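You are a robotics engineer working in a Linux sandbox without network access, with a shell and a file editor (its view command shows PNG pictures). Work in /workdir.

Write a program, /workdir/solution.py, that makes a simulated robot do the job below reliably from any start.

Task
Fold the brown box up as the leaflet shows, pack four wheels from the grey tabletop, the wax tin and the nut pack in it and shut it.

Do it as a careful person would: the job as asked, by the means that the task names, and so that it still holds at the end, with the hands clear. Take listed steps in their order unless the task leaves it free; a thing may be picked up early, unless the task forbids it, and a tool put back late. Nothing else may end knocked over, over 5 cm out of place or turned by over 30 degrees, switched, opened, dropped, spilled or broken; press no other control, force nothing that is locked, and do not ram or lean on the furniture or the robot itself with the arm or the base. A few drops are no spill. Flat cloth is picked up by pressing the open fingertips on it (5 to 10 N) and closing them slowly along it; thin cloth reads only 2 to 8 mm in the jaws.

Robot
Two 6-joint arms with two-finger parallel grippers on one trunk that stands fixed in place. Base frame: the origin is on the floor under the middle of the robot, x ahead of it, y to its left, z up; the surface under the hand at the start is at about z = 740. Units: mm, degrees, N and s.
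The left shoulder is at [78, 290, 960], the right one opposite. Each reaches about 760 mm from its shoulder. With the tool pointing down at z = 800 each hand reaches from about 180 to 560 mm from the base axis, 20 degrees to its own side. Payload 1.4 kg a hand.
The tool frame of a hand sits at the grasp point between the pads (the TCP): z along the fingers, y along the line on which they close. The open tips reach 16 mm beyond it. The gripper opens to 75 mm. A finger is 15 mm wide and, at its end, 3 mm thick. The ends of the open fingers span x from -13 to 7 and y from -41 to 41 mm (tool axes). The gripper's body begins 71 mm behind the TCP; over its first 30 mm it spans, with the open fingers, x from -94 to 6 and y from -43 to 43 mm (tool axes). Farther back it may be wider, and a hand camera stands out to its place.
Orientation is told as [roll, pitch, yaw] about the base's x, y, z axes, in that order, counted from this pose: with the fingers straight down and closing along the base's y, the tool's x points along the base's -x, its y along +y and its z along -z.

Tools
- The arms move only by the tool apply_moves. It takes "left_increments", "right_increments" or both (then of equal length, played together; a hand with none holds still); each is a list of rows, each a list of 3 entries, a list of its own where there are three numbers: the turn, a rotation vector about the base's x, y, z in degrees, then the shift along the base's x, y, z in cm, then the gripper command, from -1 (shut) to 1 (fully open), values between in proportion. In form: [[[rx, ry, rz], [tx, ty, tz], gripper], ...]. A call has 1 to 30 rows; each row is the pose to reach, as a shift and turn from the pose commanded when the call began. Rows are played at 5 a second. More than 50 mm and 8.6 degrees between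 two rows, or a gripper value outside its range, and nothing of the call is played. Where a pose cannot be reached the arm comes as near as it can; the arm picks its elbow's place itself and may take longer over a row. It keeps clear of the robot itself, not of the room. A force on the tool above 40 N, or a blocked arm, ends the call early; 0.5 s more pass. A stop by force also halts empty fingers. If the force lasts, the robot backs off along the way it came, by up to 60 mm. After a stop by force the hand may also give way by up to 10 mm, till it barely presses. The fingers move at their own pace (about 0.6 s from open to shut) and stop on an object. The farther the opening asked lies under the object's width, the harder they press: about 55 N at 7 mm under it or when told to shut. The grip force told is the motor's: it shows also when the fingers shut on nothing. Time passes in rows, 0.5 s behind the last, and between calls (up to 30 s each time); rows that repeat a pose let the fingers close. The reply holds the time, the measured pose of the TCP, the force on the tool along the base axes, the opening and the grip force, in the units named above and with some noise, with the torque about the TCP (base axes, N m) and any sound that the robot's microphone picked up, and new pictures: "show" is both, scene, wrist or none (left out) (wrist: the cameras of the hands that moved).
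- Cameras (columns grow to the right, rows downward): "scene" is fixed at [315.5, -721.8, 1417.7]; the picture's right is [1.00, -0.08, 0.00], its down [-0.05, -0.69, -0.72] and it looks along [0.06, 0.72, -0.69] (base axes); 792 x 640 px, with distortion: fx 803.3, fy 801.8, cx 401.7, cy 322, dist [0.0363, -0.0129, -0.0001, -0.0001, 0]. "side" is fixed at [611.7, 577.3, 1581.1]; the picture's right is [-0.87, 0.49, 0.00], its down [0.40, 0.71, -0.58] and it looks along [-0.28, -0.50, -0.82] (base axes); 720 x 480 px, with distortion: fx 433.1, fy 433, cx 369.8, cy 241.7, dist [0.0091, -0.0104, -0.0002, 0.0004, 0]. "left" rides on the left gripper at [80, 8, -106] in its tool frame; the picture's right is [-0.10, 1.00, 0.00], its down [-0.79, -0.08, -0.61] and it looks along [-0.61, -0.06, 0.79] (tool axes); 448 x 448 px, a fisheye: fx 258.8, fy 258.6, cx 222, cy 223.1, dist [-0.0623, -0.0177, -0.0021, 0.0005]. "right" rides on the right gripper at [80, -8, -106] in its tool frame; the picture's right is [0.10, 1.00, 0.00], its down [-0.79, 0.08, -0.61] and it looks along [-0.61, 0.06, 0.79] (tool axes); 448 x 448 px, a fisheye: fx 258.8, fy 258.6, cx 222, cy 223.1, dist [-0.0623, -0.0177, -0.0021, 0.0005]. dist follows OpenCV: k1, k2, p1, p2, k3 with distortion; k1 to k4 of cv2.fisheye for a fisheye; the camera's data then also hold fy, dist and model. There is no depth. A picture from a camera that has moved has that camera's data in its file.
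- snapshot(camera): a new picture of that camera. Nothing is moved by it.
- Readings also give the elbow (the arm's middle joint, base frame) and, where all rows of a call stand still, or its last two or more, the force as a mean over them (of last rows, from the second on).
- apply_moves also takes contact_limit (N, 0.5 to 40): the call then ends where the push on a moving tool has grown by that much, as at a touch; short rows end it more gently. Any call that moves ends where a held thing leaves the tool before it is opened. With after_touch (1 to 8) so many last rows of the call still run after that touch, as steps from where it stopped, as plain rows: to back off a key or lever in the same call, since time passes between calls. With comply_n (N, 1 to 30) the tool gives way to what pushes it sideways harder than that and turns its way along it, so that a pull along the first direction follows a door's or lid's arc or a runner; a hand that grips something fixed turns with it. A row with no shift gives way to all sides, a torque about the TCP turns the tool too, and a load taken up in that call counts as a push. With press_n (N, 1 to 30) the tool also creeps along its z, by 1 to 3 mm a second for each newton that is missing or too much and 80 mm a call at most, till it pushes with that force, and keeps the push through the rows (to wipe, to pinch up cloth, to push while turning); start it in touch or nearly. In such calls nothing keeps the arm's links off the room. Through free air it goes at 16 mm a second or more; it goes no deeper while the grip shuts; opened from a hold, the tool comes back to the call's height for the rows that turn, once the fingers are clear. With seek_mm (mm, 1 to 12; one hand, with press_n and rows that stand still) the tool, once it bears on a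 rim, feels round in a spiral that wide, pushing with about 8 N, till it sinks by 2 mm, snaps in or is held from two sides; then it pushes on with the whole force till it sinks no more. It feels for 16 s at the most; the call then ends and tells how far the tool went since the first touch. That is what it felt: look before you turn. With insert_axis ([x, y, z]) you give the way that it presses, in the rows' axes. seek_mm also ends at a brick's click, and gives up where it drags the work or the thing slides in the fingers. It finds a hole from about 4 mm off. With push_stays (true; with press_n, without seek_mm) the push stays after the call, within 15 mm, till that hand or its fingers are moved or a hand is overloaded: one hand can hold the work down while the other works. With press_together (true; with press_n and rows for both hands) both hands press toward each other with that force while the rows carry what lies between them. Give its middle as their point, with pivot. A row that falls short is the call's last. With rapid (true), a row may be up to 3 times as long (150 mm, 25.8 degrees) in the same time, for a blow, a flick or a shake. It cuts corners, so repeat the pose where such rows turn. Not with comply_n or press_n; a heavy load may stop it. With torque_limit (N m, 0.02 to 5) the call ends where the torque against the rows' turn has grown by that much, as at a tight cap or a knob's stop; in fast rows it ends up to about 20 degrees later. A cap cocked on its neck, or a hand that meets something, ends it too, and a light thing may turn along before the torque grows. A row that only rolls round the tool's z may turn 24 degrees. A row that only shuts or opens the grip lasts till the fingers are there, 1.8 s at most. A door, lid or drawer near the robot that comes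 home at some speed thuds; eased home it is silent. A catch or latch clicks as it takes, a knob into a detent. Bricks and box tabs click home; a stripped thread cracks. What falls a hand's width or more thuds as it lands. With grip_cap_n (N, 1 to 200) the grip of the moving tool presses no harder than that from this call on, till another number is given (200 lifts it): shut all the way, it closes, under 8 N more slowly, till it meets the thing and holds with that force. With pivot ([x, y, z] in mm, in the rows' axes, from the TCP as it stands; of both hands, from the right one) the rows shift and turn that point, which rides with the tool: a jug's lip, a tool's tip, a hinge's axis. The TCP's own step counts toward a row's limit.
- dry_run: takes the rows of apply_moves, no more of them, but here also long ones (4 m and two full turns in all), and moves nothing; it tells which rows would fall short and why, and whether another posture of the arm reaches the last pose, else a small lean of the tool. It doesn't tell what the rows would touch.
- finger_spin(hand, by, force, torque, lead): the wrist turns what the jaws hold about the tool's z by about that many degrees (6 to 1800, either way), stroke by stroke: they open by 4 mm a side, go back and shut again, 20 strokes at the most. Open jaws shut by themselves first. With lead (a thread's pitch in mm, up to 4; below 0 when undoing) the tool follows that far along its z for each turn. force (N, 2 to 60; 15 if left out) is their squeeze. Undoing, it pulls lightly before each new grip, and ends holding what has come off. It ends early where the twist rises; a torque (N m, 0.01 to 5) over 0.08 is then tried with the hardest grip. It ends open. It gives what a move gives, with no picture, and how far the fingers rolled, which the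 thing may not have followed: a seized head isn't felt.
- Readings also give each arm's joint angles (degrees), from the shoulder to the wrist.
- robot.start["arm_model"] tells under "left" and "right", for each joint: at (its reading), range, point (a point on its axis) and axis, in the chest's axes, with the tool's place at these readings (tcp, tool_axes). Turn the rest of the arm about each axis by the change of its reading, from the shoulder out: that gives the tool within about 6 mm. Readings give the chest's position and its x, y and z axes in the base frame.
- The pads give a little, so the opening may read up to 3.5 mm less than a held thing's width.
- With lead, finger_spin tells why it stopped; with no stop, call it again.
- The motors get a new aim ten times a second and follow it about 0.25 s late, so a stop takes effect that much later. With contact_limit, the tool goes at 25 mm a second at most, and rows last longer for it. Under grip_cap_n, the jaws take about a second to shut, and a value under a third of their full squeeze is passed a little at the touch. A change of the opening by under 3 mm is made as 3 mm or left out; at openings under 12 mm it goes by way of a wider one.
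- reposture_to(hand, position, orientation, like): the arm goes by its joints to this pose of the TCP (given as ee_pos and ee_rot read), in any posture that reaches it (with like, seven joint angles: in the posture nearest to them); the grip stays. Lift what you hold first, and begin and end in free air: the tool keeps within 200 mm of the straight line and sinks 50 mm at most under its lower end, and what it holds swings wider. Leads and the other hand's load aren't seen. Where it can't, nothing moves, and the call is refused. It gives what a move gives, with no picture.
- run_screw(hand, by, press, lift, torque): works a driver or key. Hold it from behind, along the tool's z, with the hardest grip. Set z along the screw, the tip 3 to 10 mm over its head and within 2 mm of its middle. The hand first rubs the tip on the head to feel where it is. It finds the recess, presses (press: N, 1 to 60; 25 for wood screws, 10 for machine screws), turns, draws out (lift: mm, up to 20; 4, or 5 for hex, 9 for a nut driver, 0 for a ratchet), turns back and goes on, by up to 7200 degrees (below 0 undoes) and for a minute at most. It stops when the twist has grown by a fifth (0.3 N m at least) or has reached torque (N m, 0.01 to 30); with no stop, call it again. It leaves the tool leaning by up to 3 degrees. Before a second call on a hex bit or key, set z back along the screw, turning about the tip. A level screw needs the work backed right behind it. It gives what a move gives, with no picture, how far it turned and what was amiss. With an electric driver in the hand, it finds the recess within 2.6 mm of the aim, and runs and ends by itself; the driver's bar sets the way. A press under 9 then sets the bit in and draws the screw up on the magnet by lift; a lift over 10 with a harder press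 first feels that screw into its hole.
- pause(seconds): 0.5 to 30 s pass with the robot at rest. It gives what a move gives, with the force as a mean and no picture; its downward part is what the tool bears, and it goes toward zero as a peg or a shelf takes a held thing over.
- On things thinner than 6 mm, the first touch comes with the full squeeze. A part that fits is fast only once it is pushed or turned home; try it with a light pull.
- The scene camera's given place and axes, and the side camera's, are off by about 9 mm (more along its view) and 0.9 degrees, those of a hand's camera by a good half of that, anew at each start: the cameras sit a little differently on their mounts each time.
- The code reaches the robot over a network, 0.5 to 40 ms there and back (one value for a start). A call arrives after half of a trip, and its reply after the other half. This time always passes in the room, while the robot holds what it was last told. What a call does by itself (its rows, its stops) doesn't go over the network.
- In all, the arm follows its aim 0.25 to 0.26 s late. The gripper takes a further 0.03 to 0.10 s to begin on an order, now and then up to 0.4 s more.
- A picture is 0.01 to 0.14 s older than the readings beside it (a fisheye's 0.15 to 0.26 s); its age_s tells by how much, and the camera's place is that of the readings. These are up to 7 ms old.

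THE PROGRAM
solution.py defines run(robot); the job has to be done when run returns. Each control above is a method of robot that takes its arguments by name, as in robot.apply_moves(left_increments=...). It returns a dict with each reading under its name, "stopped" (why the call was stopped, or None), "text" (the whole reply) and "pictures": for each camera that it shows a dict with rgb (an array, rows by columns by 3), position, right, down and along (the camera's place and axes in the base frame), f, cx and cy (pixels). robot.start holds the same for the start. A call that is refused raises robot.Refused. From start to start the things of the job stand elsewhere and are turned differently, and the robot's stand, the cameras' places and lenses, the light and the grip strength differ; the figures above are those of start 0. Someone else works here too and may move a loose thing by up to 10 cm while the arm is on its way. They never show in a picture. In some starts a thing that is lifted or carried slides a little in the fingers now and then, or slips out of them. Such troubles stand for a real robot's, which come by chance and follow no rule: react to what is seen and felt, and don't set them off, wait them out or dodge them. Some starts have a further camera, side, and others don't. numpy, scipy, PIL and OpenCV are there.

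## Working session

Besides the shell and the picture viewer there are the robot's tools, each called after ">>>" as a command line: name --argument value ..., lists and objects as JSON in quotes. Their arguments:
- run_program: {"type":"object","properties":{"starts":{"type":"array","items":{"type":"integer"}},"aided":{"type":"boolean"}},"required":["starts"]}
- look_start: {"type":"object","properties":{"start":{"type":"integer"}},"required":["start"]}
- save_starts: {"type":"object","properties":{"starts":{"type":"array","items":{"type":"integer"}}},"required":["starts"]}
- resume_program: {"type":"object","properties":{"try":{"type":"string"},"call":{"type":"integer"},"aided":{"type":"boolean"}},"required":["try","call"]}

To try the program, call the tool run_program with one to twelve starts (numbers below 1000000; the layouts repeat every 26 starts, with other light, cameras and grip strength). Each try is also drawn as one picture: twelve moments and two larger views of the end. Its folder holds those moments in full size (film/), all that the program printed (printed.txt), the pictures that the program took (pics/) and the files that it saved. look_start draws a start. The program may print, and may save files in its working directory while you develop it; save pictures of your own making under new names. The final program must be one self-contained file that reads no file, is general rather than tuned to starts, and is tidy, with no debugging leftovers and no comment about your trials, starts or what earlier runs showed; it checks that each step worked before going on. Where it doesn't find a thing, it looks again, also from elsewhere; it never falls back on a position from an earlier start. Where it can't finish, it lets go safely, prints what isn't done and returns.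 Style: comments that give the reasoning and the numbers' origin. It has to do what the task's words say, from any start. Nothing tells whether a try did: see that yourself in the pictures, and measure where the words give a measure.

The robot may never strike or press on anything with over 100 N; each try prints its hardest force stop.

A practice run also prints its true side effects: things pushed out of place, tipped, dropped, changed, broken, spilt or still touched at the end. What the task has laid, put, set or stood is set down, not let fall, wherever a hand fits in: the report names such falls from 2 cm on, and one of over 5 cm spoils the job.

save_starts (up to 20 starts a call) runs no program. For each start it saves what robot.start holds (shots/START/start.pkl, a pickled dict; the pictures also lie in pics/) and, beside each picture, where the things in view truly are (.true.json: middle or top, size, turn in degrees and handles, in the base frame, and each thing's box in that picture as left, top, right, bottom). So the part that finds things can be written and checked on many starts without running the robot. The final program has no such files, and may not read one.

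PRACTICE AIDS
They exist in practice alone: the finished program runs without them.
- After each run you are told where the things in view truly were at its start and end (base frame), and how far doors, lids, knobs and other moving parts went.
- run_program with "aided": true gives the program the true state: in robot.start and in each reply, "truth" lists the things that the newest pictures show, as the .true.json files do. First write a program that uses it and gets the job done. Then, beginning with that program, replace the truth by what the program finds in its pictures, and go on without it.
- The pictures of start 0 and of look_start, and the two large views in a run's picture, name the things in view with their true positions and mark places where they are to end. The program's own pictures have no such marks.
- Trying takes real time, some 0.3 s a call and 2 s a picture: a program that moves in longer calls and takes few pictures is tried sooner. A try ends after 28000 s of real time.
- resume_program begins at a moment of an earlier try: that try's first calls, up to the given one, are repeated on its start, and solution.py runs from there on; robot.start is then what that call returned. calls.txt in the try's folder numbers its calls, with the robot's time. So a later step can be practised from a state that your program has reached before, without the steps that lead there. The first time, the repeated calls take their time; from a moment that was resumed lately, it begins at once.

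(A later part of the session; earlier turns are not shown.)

```bash
cd /workdir && ls && cat mk.sh && wc -l src/*.py dev/dbg.py && cat src/a_geom.py
```

```text
__pycache__
dev
mk.sh
pics
runs
shots
solution.py
src
start0
#!/bin/bash
# mk.sh 'python settings' [RUN STATE] : build solution.py for dev; with RUN/STATE embeds that state and prints the call to resume from
cat src/[a-y]_*.py dev/dbg.py > solution.py
if [ -f "$1" ]; then cat "$1" >> solution.py; else echo "$1" >> solution.py; fi
if [ -n "$2" ]; then
python3 - "$2" "$3" <<'P'
import sys,glob,base64,re
run=sorted(glob.glob('runs/%s*'%sys.argv[1]))[0]
open('solution.py','a').write('\nimport base64\nSTATE=pickle.loads(base64.b64decode(%r))\n'%base64.b64encode(open(f'{run}/{sys.argv[2]}.pkl','rb').read()))
t=re.search(r'SAVED %s t ([\d.]+)'%sys.argv[2],open(run+'/printed.txt').read()).group(1)
print(run,t,[l[:60] for l in open(run+'/calls.txt') if re.search(r'\b%s\b'%re.escape(t),l[:40])])
P
fi
python3 -m py_compile solution.py
  211 src/a_geom.py
  460 src/b_see.py
  155 src/c_move.py
  176 src/d_work.py
  167 src/e_pack.py
  386 src/f_fold.py
   49 src/g_job.py
  117 dev/dbg.py
 1721 total
import copy
from typing import NamedTuple

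import cv2
import numpy as np
from scipy.ndimage import map_coordinates
from scipy.spatial.distance import cdist
from scipy.spatial.transform import Rotation

A = np.array
X, Y, Z = np.eye(3)
TABLE = 740.0                               # height of the tabletop, from the robot's description
SIGN = {"left": 1, "right": -1}             # the side of the base's y on which each arm stands
OTHER = {"left": "right", "right": "left"}
DOWN = np.diag([-1.0, 1.0, -1.0])           # tool axes at roll = pitch = yaw = 0


class Unfinished(Exception):
    """A step could not be done; the text says which."""


# ---------------------------------------------------------------- geometry (mm, degrees)

def turn(vector):
    return cv2.Rodrigues(np.radians(A(vector, float)))[0]


def turn_vector(matrix):
    return np.degrees(cv2.Rodrigues(np.ascontiguousarray(matrix))[0].ravel())


def unit(vectors):
    vectors = A(vectors, float)
    return vectors / (np.linalg.norm(vectors, axis=-1, keepdims=True) + 1e-12)


def sin(angle):
    return np.sin(np.radians(angle))


def cos(angle):
    return np.cos(np.radians(angle))


def rows_dot(a, b):
    return (a * b).sum(-1)


# ---------------------------------------------------------------- the arm
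# Link sizes and ranges are those of robot.start["arm_model"], without its joint that never moves.

JOINT_RANGE = A([[-148, 173], [-88, 118], [2, 175], [-88, 88], [2, 178], [-118, 118]], float)
JOINT_STIFFNESS = A([80, 80, 80, 10, 10, 10], float)        # N m / rad, measured by leaning on the table
JOINT_LAG = A([0.17, 0.70, 0.42, 0.28, 0.35, 0.33])         # degrees by which friction stops a joint short
WRIST_TO_TCP = A([44.0, 0.0, 166.3])


def forward(hand, q):
    """TCP, tool axes, and a point and the axis of each joint."""
    s = SIGN[hand]
    points = A([[60, 0, 960], [80, 0, 960], [80, 0, 1224], [325, 0, 1284], [325, 0, 1210], [325, 0, 1210]]) + 300 * s * Y
    axes = A([-s * Z, Y, Y, Y, s * X, s * Z])
    tcp = points[5] + DOWN @ WRIST_TO_TCP
    rot, shift = np.eye(3), np.zeros(3)
    for i, angle in enumerate(q - A([0, 0, 90, 90, 90, 0])):
        points[i], axes[i] = rot @ points[i] + shift, rot @ axes[i]
        step = turn(axes[i] * angle)
        rot, shift = step @ rot, step @ (shift - points[i]) + points[i]
    return rot @ tcp + shift, rot @ DOWN, points, axes


def inverse(hand, tcp, rot):
    """Joint angles (elbow up) for a tool pose, or None beyond the arm's length."""
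    s = SIGN[hand]
    wrist = tcp - rot @ WRIST_TO_TCP - [60, 300 * s, 960]
    heading = np.arctan2(wrist[1], wrist[0])
    outward = A([np.cos(heading), np.sin(heading), 0])
    across = np.cross(Z, outward)
    along = rot[:, 2]
    pitch = np.arctan2(-along[2], along @ outward)
    link = np.cos(pitch) * outward - np.sin(pitch) * Z
    r, h = (wrist - 74 * link) @ outward - 20, (wrist - 74 * link)[2]
    upper, fore, span = 264.0, np.hypot(245, 60), np.hypot(r, h)
    if not 30 < span < upper + fore:
        return None
    rise = np.arctan2(h, r) + np.arccos((upper ** 2 + span ** 2 - fore ** 2) / (2 * upper * span))
    slope = np.arctan2(h - upper * np.sin(rise), r - upper * np.cos(rise)) - np.arctan2(60, 245)
    unrolled = np.cross(across, link)
    roll = np.arctan2(np.cross(unrolled, rot[:, 0]) @ along, unrolled @ rot[:, 0])
    sideways = np.arcsin(np.clip(along @ across, -1, 1))
    return np.degrees([-s * heading, np.pi / 2 - rise, rise - slope, pitch + slope, np.pi / 2 + s * sideways, -s * roll])


def joint_margin(q):
    return -99.0 if q is None else min((q - JOINT_RANGE[:, 0]).min(), (JOINT_RANGE[:, 1] - q).min())


def read_pose(reply, hand):
    roll, pitch, yaw = reply[hand + "_ee_rot"]
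    return A(reply[hand + "_ee_pos"], float), turn(yaw * Z) @ turn(pitch * Y) @ turn(roll * X) @ DOWN


def read_joints(reply, hand):
    return np.delete(A(reply[hand + "_joint angles"], float), 2)


# ---------------------------------------------------------------- the blank
# Box frame: origin under the middle of the floor panel, x toward the lid, y to the left, z up.
# The outlines were measured on pictures of the flat blank. Creases lie at half the card's thickness.

CARD = 3.0
HALF_X, HALF_Y, WALL = 81.5, 111.5, 50.0    # floor creases, and the height of a wall above its crease


class Panel:
    def __init__(self, parent, pivot, axis, outline):
        self.parent, self.pivot, self.axis = parent, A([*pivot, CARD / 2]), A(axis, float)
        corners = A(outline, float)
        if cv2.contourArea(corners.astype(np.float32), oriented=True) < 0:
            corners = corners[::-1]
        edges = unit(np.roll(corners, -1, 0) - corners)
        self.corners = corners
        self.normals = np.stack([edges[:, 1], -edges[:, 0]], 1)
        self.limits = rows_dot(self.normals, corners)


def make_panels():
    def mirrored(half):
        return half + [(x, -y) for x, y in half[::-1]]

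    panels = {
        "floor": Panel(None, (0, 0), Z, mirrored([(-81.5, 111.5), (81.5, 111.5)])),
        "front wall": Panel("floor", (-81.5, 0), Y, mirrored([(-131.5, 111.5), (-81.5, 111.5)])),
        "wall top": Panel("front wall", (-131.5, 0), Y, mirrored([(-138, 108.7), (-131.5, 109)])),
        "inner wall": Panel("wall top", (-138, 0), Y, mirrored([(-185.8, 105), (-138, 108.7)])),
        "back wall": Panel("floor", (81.5, 0), -Y, mirrored([(81.5, 111.5), (131.3, 111.5)])),
        "lid": Panel("back wall", (131.3, 0), -Y, mirrored([(131.3, 108.3), (285, 108.3)])),
        "lid flap": Panel("lid", (285, 0), -Y, mirrored([(285, 103.2), (325.3, 91)])),
    }
    for side, s in SIGN.items():
        wall = side + " side"
        for name, parent, pivot, axis, outline in (
            (wall, "floor", (0, 111.5), s * X, [(-78.5, 111.5), (-78.5, 161), (78.5, 161), (78.5, 111.5)]),
            (side + " front ear", wall, (-78.5, 0), Y, [(-78.5, 114.3), (-139, 114.3), (-139, 149), (-119, 159), (-78.5, 159)]),
            (side + " back ear", wall, (78.5, 0), -Y, [(78.5, 114.3), (134.2, 114.3), (134.2, 149), (114.2, 159), (78.5, 159)]),
            (side + " lid wing", "lid", (0, 107), s * X,
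             [(137.5, 108.3), (144, 122.5), (153, 132), (181, 148.3), (262, 148.3), (277.5, 108.3)]),
        ):
            panels[name] = Panel(parent, A(pivot) * [1, s], axis, A(outline) * [1, s])
    return panels


PANELS = make_panels()
NAMES = list(PANELS)
CREASES = NAMES[1:]                         # each panel but the floor hangs on one crease, named after it


def panel_frames(angles, rot=np.eye(3), origin=np.zeros(3)):
    """For each panel the rotation and shift that take its place in the flat blank to its folded place."""
    frames = {"floor": (rot, origin)}
    for name in CREASES:
        panel = PANELS[name]
        rot, shift = frames[panel.parent]
        fold = turn(panel.axis * angles.get(name, 0.0))
        frames[name] = (rot @ fold, rot @ (panel.pivot - fold @ panel.pivot) + shift)
    return frames


def moved_by():
    """[panel, crease]: whether folding that crease moves that panel."""
    table = np.zeros((len(NAMES), len(CREASES)), bool)
    for i, name in enumerate(NAMES):
        while name != "floor":
            table[i, CREASES.index(name)] = True
            name = PANELS[name].parent
    return table


def outline_samples(spacing=6):
    """Rows of panel number, x, y and outward normal along all outlines, clear of the corners."""
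    samples = []
    for i, panel in enumerate(PANELS.values()):
        for a, b, normal in zip(panel.corners, np.roll(panel.corners, -1, 0), panel.normals):
            length = np.linalg.norm(b - a) - 4
            count = int(round(length / spacing))
            samples += [[i, *(a + unit(b - a) * (2 + length * (k + 0.5) / count)), *normal] for k in range(count)]
    return A(samples)


MOVED_BY = moved_by()
OUTLINE = outline_samples()


def rim_points(frames):
    """Points along the edges of all panels."""
    return np.vstack([np.insert(OUTLINE[OUTLINE[:, 0] == i, 1:3], 2, CARD / 2, axis=1) @ frames[name][0].T + frames[name][1]
                      for i, name in enumerate(NAMES)])


def first_hit(frames, eye, points):
    """The panel that the ray from the eye through each point meets first (-1: none), and where (1: at the point)."""
    nearest, which = np.full(len(points), np.inf), np.full(len(points), -1)
    for i, (name, panel) in enumerate(PANELS.items()):
        rot, shift = frames[name]
        start, rays = (eye - shift) @ rot, (points - eye) @ rot
        for face in (0, CARD):
            reach = (face - start[2]) / np.where(np.abs(rays[:, 2]) < 1e-9, 1e-9, rays[:, 2])
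            spot = start[:2] + rays[:, :2] * reach[:, None]
            hit = (reach > 0) & (reach < nearest) & (spot @ panel.normals.T <= panel.limits + 0.3).all(1)
            nearest[hit], which[hit] = reach[hit], i
    return which, nearest
```

```bash
cd /workdir && cat src/b_see.py
```

```text
# ---------------------------------------------------------------- pictures

FINGERTIP = A([6.7, 1.4, 15.7])     # a finger's corner on the camera's side, in tool axes; y from its pad
CARD_WARMTH = 0.46                  # log(red / blue) of the card, more than the grey table's in every light


def project(picture, points):
    """Pixels of points given in the camera's axes."""
    k, (x, y, z) = picture["dist"], np.moveaxis(points, -1, 0)
    if picture["model"] == "fisheye":
        r = np.hypot(x, y) + 1e-9
        angle = np.arctan2(r, z)
        t = np.minimum(angle ** 2, 2.0)
        scale = angle * (1 + t * (k[0] + t * (k[1] + t * (k[2] + t * k[3])))) / r
    else:
        z = np.maximum(z, 1)
        t = np.minimum((x ** 2 + y ** 2) / z ** 2, 2.0)
        scale = (1 + t * (k[0] + t * (k[1] + t * k[4]))) / z
    return np.stack([picture["f"] * x * scale + picture["cx"], picture["fy"] * y * scale + picture["cy"]], -1)


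def given_pose(picture):
    u, _, v = np.linalg.svd(A([picture["right"], picture["down"], picture["along"]], float).T)
    return A(picture["position"], float), u @ v


def sample(image, pixels):
    return map_coordinates(image, [pixels[..., 1], pixels[..., 0]], order=1, mode="nearest")


def hand_spheres(opening):
    """The hand as balls (x, y, z, radius in tool axes): fingers, body, camera boom, wrist."""
    balls = []
    for s in (1, -1):
        for z, back, thick in ((11, -9, 3.5), (2, -13, 4), (-8, -24, 5), (-20, -36, 7.5), (-34, -54, 10), (-52, -72, 13)):
            for x in np.linspace(7 - thick, back, 2 + int(-back / thick / 1.5)):
                balls.append([x, s * (opening / 2 + thick - 2), z, thick + 1])
    balls += [[x, y, -80, 20] for x in (-12, -44, -76) for y in (-32, 0, 32)]
    balls += [[-44, 0, z, 38] for z in (-110, -140, -170)]
    balls += [[x, 0, -118, 10] for x in (5, 25, 45, 65)] + [[88, 0, -114, 20]]
    return A(balls, float)


def arm_spheres(hand, q, opening):
    """The hand, the wrist motors and the two long links as balls in the base frame."""
    tcp, rot, points, axes = forward(hand, q)
    balls = hand_spheres(opening)
    balls[:, :3] = balls[:, :3] @ rot.T + tcp
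    links = [[*(points[5] + axes[4] * SIGN[hand] * reach), 38] for reach in (30, 60)]
    for a, b, radius in ((1, 2, 50), (2, 3, 50), (3, 5, 45)):
        links += [[*p, radius] for p in np.linspace(points[a], points[b], 3 if a == 3 else 8)]
    return np.vstack([balls, links])


def behind_balls(eye, points, balls, margin):
    """Which points the balls hide from the eye."""
    rays, offsets = unit(points - eye), balls[:, :3] - eye
    along = rays @ offsets.T
    near = rows_dot(offsets, offsets) - along ** 2 < (balls[:, 3] + margin) ** 2
    return (near & (along > 0) & (along < np.linalg.norm(points - eye, axis=1)[:, None])).any(1)


class View:
    """One picture, with the readings taken beside it and its colours balanced on the grey table."""

    def __init__(self, name, reply):
        self.name, self.picture = name, reply["pictures"][name]
        self.joints = {hand: read_joints(reply, hand) for hand in SIGN}
        self.opening = {hand: reply[hand + "_opening"] for hand in SIGN}
        self.eye, self.axes = given_pose(self.picture)
        self.rgb = cv2.GaussianBlur(self.picture["rgb"].astype(np.float32), (0, 0), 0.7)
        if name in SIGN:
            tcp, rot = read_pose(reply, name)
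            exact = inverse(name, tcp, rot)         # finer than the joint readings' tenth of a degree
            if exact is not None and np.abs(exact - self.joints[name]).max() < 1:
                self.joints[name] = exact
            self.mount = (self.eye - tcp) @ rot, rot.T @ self.axes

    def pixels(self, points):
        return project(self.picture, (points - self.eye) @ self.axes)

    def inside(self, points):
        """Which points fall well inside the picture (a fisheye's image circle ends at about 235 px)."""
        pixels, (height, width) = self.pixels(points), self.rgb.shape[:2]
        ok = (pixels > 4).all(-1) & (pixels < [width - 5, height - 5]).all(-1) & ((points - self.eye) @ self.axes[:, 2] > 5)
        if self.name in SIGN:
            ok &= np.linalg.norm(pixels - [self.picture["cx"], self.picture["cy"]], axis=-1) < 228
        return ok

    def colours(self, points):
        pixels = self.pixels(points)
        return np.stack([sample(self.rgb[..., i], pixels) for i in range(3)], -1)

    def table_colour(self):
        """The commonest nearly grey colour in front of the robot, or None if the table hardly shows."""
        grid = np.stack(np.meshgrid(np.arange(200, 640, 8), np.arange(-440, 300, 8), [TABLE]), -1).reshape(-1, 3)
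        colours = self.colours(grid[self.inside(grid)]) + 1
        warmth, green = np.log(colours[:, 0] / colours[:, 2]), np.log(colours[:, 1] / colours[:, 2])
        grey = (warmth > -0.25) & (warmth < 0.33) & (np.abs(green - warmth / 2) < 0.12) & (colours.mean(1) > 75)
        return np.median(colours[grey], 0) if grey.sum() > 150 else None

    def balance(self, table):
        self.rgb = self.rgb / table.astype(np.float32)      # the lit table is now (1, 1, 1)
        self.light = self.rgb.mean(2)
        self.warmth = np.log((self.rgb[..., 0] + 0.03) / (self.rgb[..., 2] + 0.03))
        self.brown = self.rgb[..., 0] - self.rgb[..., 2]


def table_grid(step):
    """Places on the table, as far as things may lie on it."""
    return np.stack(np.meshgrid(np.arange(150, 820, step), np.arange(-580, 560, step), [TABLE], indexing="ij"), -1)[:, :, 0]


MAP_STEP = 4.0
TABLE_MAP = table_grid(MAP_STEP)


def silhouette(angles, rot, origin, eye):
    """The part of the table's map that the box covers as seen from the eye."""
    image = np.zeros(TABLE_MAP.shape[:2], np.float32)
    for name, (axes, shift) in panel_frames(angles, rot, origin).items():
        rays = np.insert(PANELS[name].corners, 2, CARD / 2, axis=1) @ axes.T + shift - eye
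        ground = eye + rays * (eye[2] - TABLE) / np.maximum(-rays[:, 2:], 20)
        cv2.fillConvexPoly(image, np.round((ground - TABLE_MAP[0, 0])[:, 1::-1] / MAP_STEP * 16).astype(np.int32), 1.0, shift=4)
    return image


# ---------------------------------------------------------------- what is believed about the box and the robot

def state_layout():
    """Where each unknown sits in the state, and its standard deviation at the start."""
    spreads = {"box": [200, 200, 1.0, 0.1, 0.1, 40], "creases": [0.2] * len(CREASES),
               "scene": [6, 6, 9, 0.7, 0.7, 0.7], "side": [6, 6, 9, 0.7, 0.7, 0.7]}
    for hand in SIGN:
        spreads[hand + " offset"] = [0.8, 1.0, 1.0, 2.5, 2.5, 3.5]          # constant errors of the joint readings
        spreads[hand + " flex"] = [0.12, 0.18, 0.18, 0.3, 0.3, 0.3]         # their share that changes with posture
        spreads[hand] = [3.5, 3.5, 3.5, 0.5, 0.5, 0.5]                      # the camera on its mount
    ends = np.cumsum([len(spread) for spread in spreads.values()])
    slices = {name: slice(end - len(spread), end) for (name, spread), end in zip(spreads.items(), ends)}
    return slices, np.concatenate(list(spreads.values()))


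AT, FIRST_SPREAD = state_layout()
YAW = AT["box"].stop - 1
POSE = [0, 1, YAW]                  # where the box's x, y and yaw sit in the state


class Belief:
    """A Kalman filter over the box's pose, its crease angles, and the errors of arms and cameras.

    The hands are up to 6 degrees from where they are read, which is far too much for 3 mm card.
    Fitting the blank's outline in the hands' pictures measures those errors along with the box.
    """

    def __init__(self):
        self.x = np.zeros(len(FIRST_SPREAD))
        self.cov = np.diag(FIRST_SPREAD ** 2)
        self.table_colours, self.last_joints = {}, {}

    # ----- reading the state

    def box(self):
        x, y, z, roll, pitch, yaw = self.x[AT["box"]]
        return turn([roll, pitch, 0]) @ turn(yaw * Z), A([x, y, TABLE + z])

    def angles(self):
        return dict(zip(CREASES, self.x[AT["creases"]]))

    def frames(self):
        return panel_frames(self.angles(), *self.box())

    def joint_error(self, hand):
        return self.x[AT[hand + " offset"]] + self.x[AT[hand + " flex"]]

    def place_camera(self, view):
        """Set the view's eye and axes to where its camera is believed to be."""
        error = self.x[AT[view.name]]
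        if view.name in SIGN:
            tcp, rot, _, _ = forward(view.name, view.joints[view.name] + self.joint_error(view.name))
            eye, axes = tcp + rot @ view.mount[0], rot @ view.mount[1]
        else:
            eye, axes = given_pose(view.picture)
        view.eye, view.axes = eye + axes @ error[:3], axes @ turn(error[3:])

    def view(self, name, reply):
        view = View(name, reply)
        self.place_camera(view)
        table = view.table_colour()
        if table is not None:
            self.table_colours[name] = table
        view.balance(self.table_colours.get(name, np.full(3, 120.0)))
        return view

    def hidden(self, view, points):
        """Which points the arms hide."""
        hidden = np.zeros(len(points), bool)
        for hand in SIGN:
            balls = arm_spheres(hand, view.joints[hand] + self.joint_error(hand), view.opening[hand])
            if hand == view.name:
                hidden |= behind_balls(view.eye, points, balls[np.linalg.norm(balls[:, :3] - view.eye, axis=1) > 75], 3)
            else:
                hidden |= behind_balls(view.eye, points, balls, 10)
        return hidden

    # ----- changing the state

    def assume(self, index, value, spread):
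        """Forget what was known about one unknown."""
        self.x[index] = value
        self.cov[index, :] = self.cov[:, index] = 0
        self.cov[index, index] = spread ** 2

    def assume_crease(self, name, angle, spread):
        self.assume(AT["creases"].start + CREASES.index(name), angle, spread)

    def assume_box(self, x, y, yaw, distance, angle):
        for index, value, spread in zip(POSE, (x, y, yaw), (distance, distance, angle)):
            self.assume(index, value, spread)

    def box_may_have_moved(self, distance, angle):
        self.cov[POSE, POSE] += A([distance, distance, angle]) ** 2

    def arm_has_moved(self, hand, joints):
        """The flex is forgotten over about 40 degrees of joint travel."""
        kept = np.exp(-np.linalg.norm(joints - self.last_joints.get(hand, joints)) / 40) * 0.97
        self.last_joints[hand] = joints
        part = AT[hand + " flex"]
        self.x[part] *= kept
        self.cov[part, :] *= kept
        self.cov[:, part] *= kept
        self.cov[part, part] += np.diag(FIRST_SPREAD[part] ** 2 * (1 - kept ** 2))

    def correct(self, slopes, misses, spread):
        """The plain Kalman step for measurements that miss their prediction by so much, unless that is over 5 sigma."""
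        weight = np.linalg.inv(slopes @ self.cov @ slopes.T + spread ** 2 * np.eye(len(misses)))
        if misses @ weight @ misses < 25:
            gain = self.cov @ slopes.T @ weight
            self.x += gain @ misses
            self.cov -= gain @ slopes @ self.cov

    # ----- measuring

    def camera_slopes(self, view, points, directions, with_arm=True):
        """How far each point's pixel moves along its direction with each error of the camera and its arm.

        Also returns how far it moves with the point itself."""
        pixels = view.pixels(points)
        pull = np.stack([rows_dot(view.pixels(points + 0.1 * axis) - pixels, directions) / 0.1 for axis in np.eye(3)], 1)
        slopes = np.zeros((len(points), len(self.x)))
        slopes[:, AT[view.name]] = -np.c_[pull @ view.axes, np.radians(np.cross(points - view.eye, pull) @ view.axes)]
        if view.name in SIGN and with_arm:
            _, _, pivots, axes = forward(view.name, view.joints[view.name] + self.joint_error(view.name))
            swing = -np.radians(rows_dot(np.cross(points[:, None] - pivots, pull[:, None]), axes))
            slopes[:, AT[view.name + " offset"]] = slopes[:, AT[view.name + " flex"]] = swing
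        return slopes, pull

    def measure_fingertips(self, view):
        """Find the two dark fingertips against a bright ground: they fix the camera on its mount."""
        hand, step = view.name, 0.25
        tcp, rot, _, _ = forward(hand, view.joints[hand] + self.joint_error(hand))
        across, along = np.meshgrid(np.arange(-12, 12, step), np.arange(14, -18, -step))
        tips, found = [], []
        for s in (1, -1):
            tip = (FINGERTIP + Y * view.opening[hand] / 2) * [1, s, 1]
            patch = (tip + across[..., None] * Y + along[..., None] * Z) @ rot.T + tcp
            light = sample(view.light, view.pixels(patch))
            ground, finger = np.median(light[:40]), np.percentile(light[-20:], 15)
            _, labels, boxes, _ = cv2.connectedComponentsWithStats((light < (ground + finger) / 2).astype(np.uint8))
            dark = labels == 1 + np.argmax(np.bincount(labels[-1], minlength=len(boxes) + 1)[1:])
            widths = dark.sum(1) * step
            top = np.argmax(widths >= 1.5)
            # A fingertip is about 5 mm wide 4 mm behind its end; anything else has dark ground behind it.
            if ground < 1.8 * finger or not 4 < top < len(widths) - 20 or not 2.5 < widths[top + 16] < 8:
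                return False
            tips.append(rot @ tip + tcp)
            found.append(view.pixels(patch[top:top + 6][dark[top:top + 6]].mean(0) + 0.7 * rot[:, 2]))
        points = np.repeat(tips, 2, 0)
        slopes, _ = self.camera_slopes(view, points, np.tile(np.eye(2), (2, 1)), with_arm=False)
        self.correct(slopes, (A(found) - view.pixels(A(tips))).ravel(), 0.7)
        self.place_camera(view)
        return True

    def outline(self, view, frames):
        """Samples of the box's outline against the table: panel numbers, points, normals in the picture."""
        panel = OUTLINE[:, 0].astype(int)
        rots, shifts = (A([frames[name][i] for name in NAMES])[panel] for i in (0, 1))
        upper = rows_dot(view.eye - shifts, rots[:, :, 2]) > CARD / 2       # the cut edge is dark: take the face's rim
        points = rows_dot(rots, np.c_[OUTLINE[:, 1:3], upper * CARD][:, None]) + shifts
        normals = rows_dot(rots[:, :, :2], OUTLINE[:, None, 3:5])
        tangents = np.cross(rots[:, :, 2], normals)
        outward = unit(np.cross(tangents, points - view.eye))
        facing = rows_dot(outward, normals)
        outward *= np.sign(facing)[:, None]
        keep = (np.abs(facing) > 0.15) & view.inside(points)
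        keep &= first_hit(frames, view.eye, points - 1.5 * outward)[0] == panel
        keep &= first_hit(frames, view.eye, points + 4.5 * outward)[0] < 0
        keep[keep] = ~self.hidden(view, points[keep])
        panel, points, tangents, outward = panel[keep], points[keep], tangents[keep], outward[keep]
        pixels = view.pixels(points)
        along, away = unit(view.pixels(points + tangents) - pixels), view.pixels(points + outward) - pixels
        return panel, points, unit(away - along * rows_dot(away, along)[:, None])

    def box_slopes(self, view, frames, panel, points, directions):
        slopes, pull = self.camera_slopes(view, points, directions)
        slopes[:, AT["box"]] = np.c_[pull, np.radians(np.cross(points - frames["floor"][1], pull))]
        pivots = A([frames[name][0] @ PANELS[name].pivot + frames[name][1] for name in CREASES])
        axes = A([frames[name][0] @ PANELS[name].axis for name in CREASES])
        swing = np.radians(rows_dot(np.cross(points[:, None] - pivots, pull[:, None]), axes))
        slopes[:, AT["creases"]] = swing * MOVED_BY[panel]
        return slopes

    @staticmethod
    def find_edges(view, pixels, normals, reach):
        """Along each normal, the place within reach where brown card gives way to grey table."""
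        steps = np.arange(-reach.max() - 4, reach.max() + 4.1, 0.5)
        track = pixels[:, None] + normals[:, None] * steps[:, None]
        brown, warmth, light = (sample(image, track) for image in (view.brown, view.warmth, view.light))
        drop = brown[:, 6:-10] - brown[:, 10:-6]
        beyond_is_table = (warmth[:, 16:] < CARD_WARMTH / 2) & (light[:, 16:] > 0.45)
        plausible = beyond_is_table & (warmth[:, 2:-14] > CARD_WARMTH / 2) & (np.abs(steps[8:-8]) <= reach[:, None])
        best = np.argmax(drop * plausible * (1 - 0.4 * np.abs(steps[8:-8]) / reach[:, None]), 1).clip(1, drop.shape[1] - 2)
        each = np.arange(len(pixels))
        before, peak, after = (drop[each, best + k] for k in (-1, 0, 1))
        between = np.clip((after - before) / (2 * np.maximum(2 * peak - before - after, 1e-6)), -1, 1)
        return steps[8:-8][best] + 0.5 * between, plausible[each, best] & (peak > 0.05)

    def fit(self, views):
        """Fit the outline to these views, coarse to fine. Returns the share of it that was found in each."""
        prior, prior_weight, cov = self.x.copy(), np.linalg.inv(self.cov), self.cov
        for blur in (12, 8, 5, 3, 2, 1.2, 1, 1):
            frames, weight, pull, shares = self.frames(), prior_weight.copy(), prior_weight @ (prior - self.x), []
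            for view in views:
                self.place_camera(view)
                panel, points, normals = self.outline(view, frames)
                if len(points) < 8:
                    shares.append(0.0)
                    continue
                slopes = self.box_slopes(view, frames, panel, points, normals)
                spread = np.sqrt(rows_dot(slopes @ cov, slopes))
                misses, found = self.find_edges(view, view.pixels(points), normals, np.clip(3 * spread + blur, 2.5, 36))
                # Neighbouring samples err alike, so each counts as if it were good to 1.5 px only.
                trust = found / (1.5 * blur) ** 2 / (1 + misses ** 2 / (blur ** 2 + spread ** 2))
                weight += slopes.T @ (slopes * trust[:, None])
                pull += slopes.T @ (misses * trust)
                shares.append(np.mean(found & (np.abs(misses) < 1.5)))
            cov = np.linalg.inv(weight)
            self.x = self.x + cov @ pull
        self.cov = (cov + cov.T) / 2
        for view in views:
            self.place_camera(view)
        return shares

    # ----- searching, for changes too large for the fit

    def card_map(self, view):
        """For each place on the map: 1 where the view shows card that way, -1 bare table, 0 something else."""
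        points = TABLE_MAP.reshape(-1, 3)
        visible = view.inside(points)
        visible[visible] = ~self.hidden(view, points[visible])
        pixels = view.pixels(points)
        card, light = np.clip(sample(view.warmth, pixels) / CARD_WARMTH * 4 - 2, -1, 1), sample(view.light, pixels)
        visible &= light > np.where(card > 0, 0.25, 0.5)        # card in shade is dark, but so are the arms and tyres
        return (card * visible).reshape(TABLE_MAP.shape[:2]).astype(np.float32)

    def seek(self, views, maps, distance, angle):
        """Slide and turn the box over the maps, and put it where it covers most card and least table."""
        middle, yaw, rim = self.box()[1], self.x[YAW], int(distance / MAP_STEP)
        turns = np.arange(-angle, angle + 1, 3)
        cover = A([sum(cv2.matchTemplate(np.pad(card, rim), silhouette(self.angles(), turn((yaw + more) * Z), middle, view.eye), cv2.TM_CCORR)
                       for view, card in zip(views, maps)) for more in turns])
        k, i, j = np.unravel_index(cover.argmax(), cover.shape)
        nearby = cover[np.abs(turns) <= 3, rim - 2:rim + 3, rim - 2:rim + 3]
        if cover.max() > nearby.max() + 30 * len(views):        # 30 map cells: one long edge off by 2 mm
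            self.assume_box(middle[0] + (i - rim) * MAP_STEP, middle[1] + (j - rim) * MAP_STEP, yaw + turns[k], 10, 3)

    def scan(self, views, maps, name):
        """The angle of a crease that suits the maps best. The one believed stays unless another is clearly better."""
        angles, candidates = self.angles(), np.arange(0, 131, 5.0)
        cover = [sum((card * silhouette({**angles, name: angle}, *self.box(), view.eye)).sum() for view, card in zip(views, maps))
                 for angle in candidates]
        return candidates[np.argmax(cover - 25 * len(views) ** 0.5 * np.minimum(np.abs(candidates - angles[name]) / 25, 1))]

    def track(self, views, creases=(), distance=130, angle=30):
        """Find the box, and the angles of these creases, in new views. Returns the best share of its outline found."""
        maps = [self.card_map(view) for view in views]
        self.seek(views, maps, distance, angle)
        trial = copy.deepcopy(self)
        trial.fit(views)
        for name in creases:
            found = trial.scan(views, maps, name)
            if abs(found - trial.angles()[name]) > 8:
                trial.assume_crease(name, found, 5)
                self.assume_crease(name, found, 5)
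        return max(self.fit(views))


# ---------------------------------------------------------------- the things to be packed

class Kind(NamedTuple):
    hand: str           # the arm on whose side these things lie
    count: int
    size: tuple         # length, width, height
    mark: tuple         # length, width and depth of its coloured part, which is at the top
    least: tuple        # that colour: at least these logarithms of red / green, green / blue,
    most: tuple         # and at most these


KINDS = {"wheel": Kind("left", 4, (57, 57, 27), (51, 51, 0), (0.5, -9), (9, -0.15)),
         "wax tin": Kind("right", 1, (45, 45, 26), (45, 45, 4), (-0.1, 0.65), (0.6, 9)),
         "nut pack": Kind("right", 1, (52, 36, 22), (52, 36, 22), (-9, 0.15), (-0.3, 9))}


class Thing(NamedTuple):
    name: str
    place: np.ndarray   # the middle of its underside
    yaw: float          # of its length
    doubt: float        # how far off the place may be

    def rim(self):
        """Points round its upper edge."""
        length, width, height = KINDS[self.name].size
        ring = A([[cos(a), sin(a), 0] for a in range(0, 360, 15)])
        if length != width:
            ring /= np.abs(ring).max(1, keepdims=True)
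        return self.place + height * Z + ring * [length / 2, width / 2, 0] @ turn(self.yaw * Z).T


def find_things(view, name, base=TABLE):
    """The things of this kind that stand at that height. The coloured part is mapped onto the planes of its
    top and of its bottom; what both maps share is its ground plan, free of the sides that the camera sees."""
    kind, step = KINDS[name], 1.5
    red, green, blue = np.moveaxis(np.log(view.rgb + 0.04), -1, 0)
    hue = np.stack([red - green, green - blue], -1)
    mask = np.minimum(hue - kind.least, kind.most - hue).min(-1) - (view.rgb.max(2) < 0.15)
    grid, plan = table_grid(step), True
    for depth in {0, kind.mark[2]}:
        points = grid + (base - TABLE + kind.size[2] - depth) * Z
        plan = plan & view.inside(points) & (sample(mask, view.pixels(points)) > 0)
    things = []
    for contour in cv2.findContours(plan.astype(np.uint8), cv2.RETR_EXTERNAL, cv2.CHAIN_APPROX_NONE)[0]:
        corners = cv2.boxPoints(cv2.minAreaRect(contour))[:, ::-1] * step + grid[0, 0, :2]
        length, width = sorted((corners[1] - corners[0], corners[2] - corners[1]), key=np.linalg.norm, reverse=True)
        misfit = np.abs(np.linalg.norm([length, width], axis=1) + step - kind.mark[:2]).max()
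        if np.linalg.norm(width) > 10 and misfit < 35:
            place = A([*corners.mean(0), base])
            doubt = misfit / 2 + np.linalg.norm(place - view.eye) / 150
            things.append(Thing(name, place, np.degrees(np.arctan2(length[1], length[0])), doubt))
    return things


def merged(things):
    """Of several sightings of one thing the surest is kept."""
    kept = []
    for thing in sorted(things, key=lambda thing: thing.doubt):
        same = [other for other in kept if other.name == thing.name]
        if len(same) < KINDS[thing.name].count and all(np.linalg.norm(other.place - thing.place) > 42 for other in same):
            kept.append(thing)
    return kept
```

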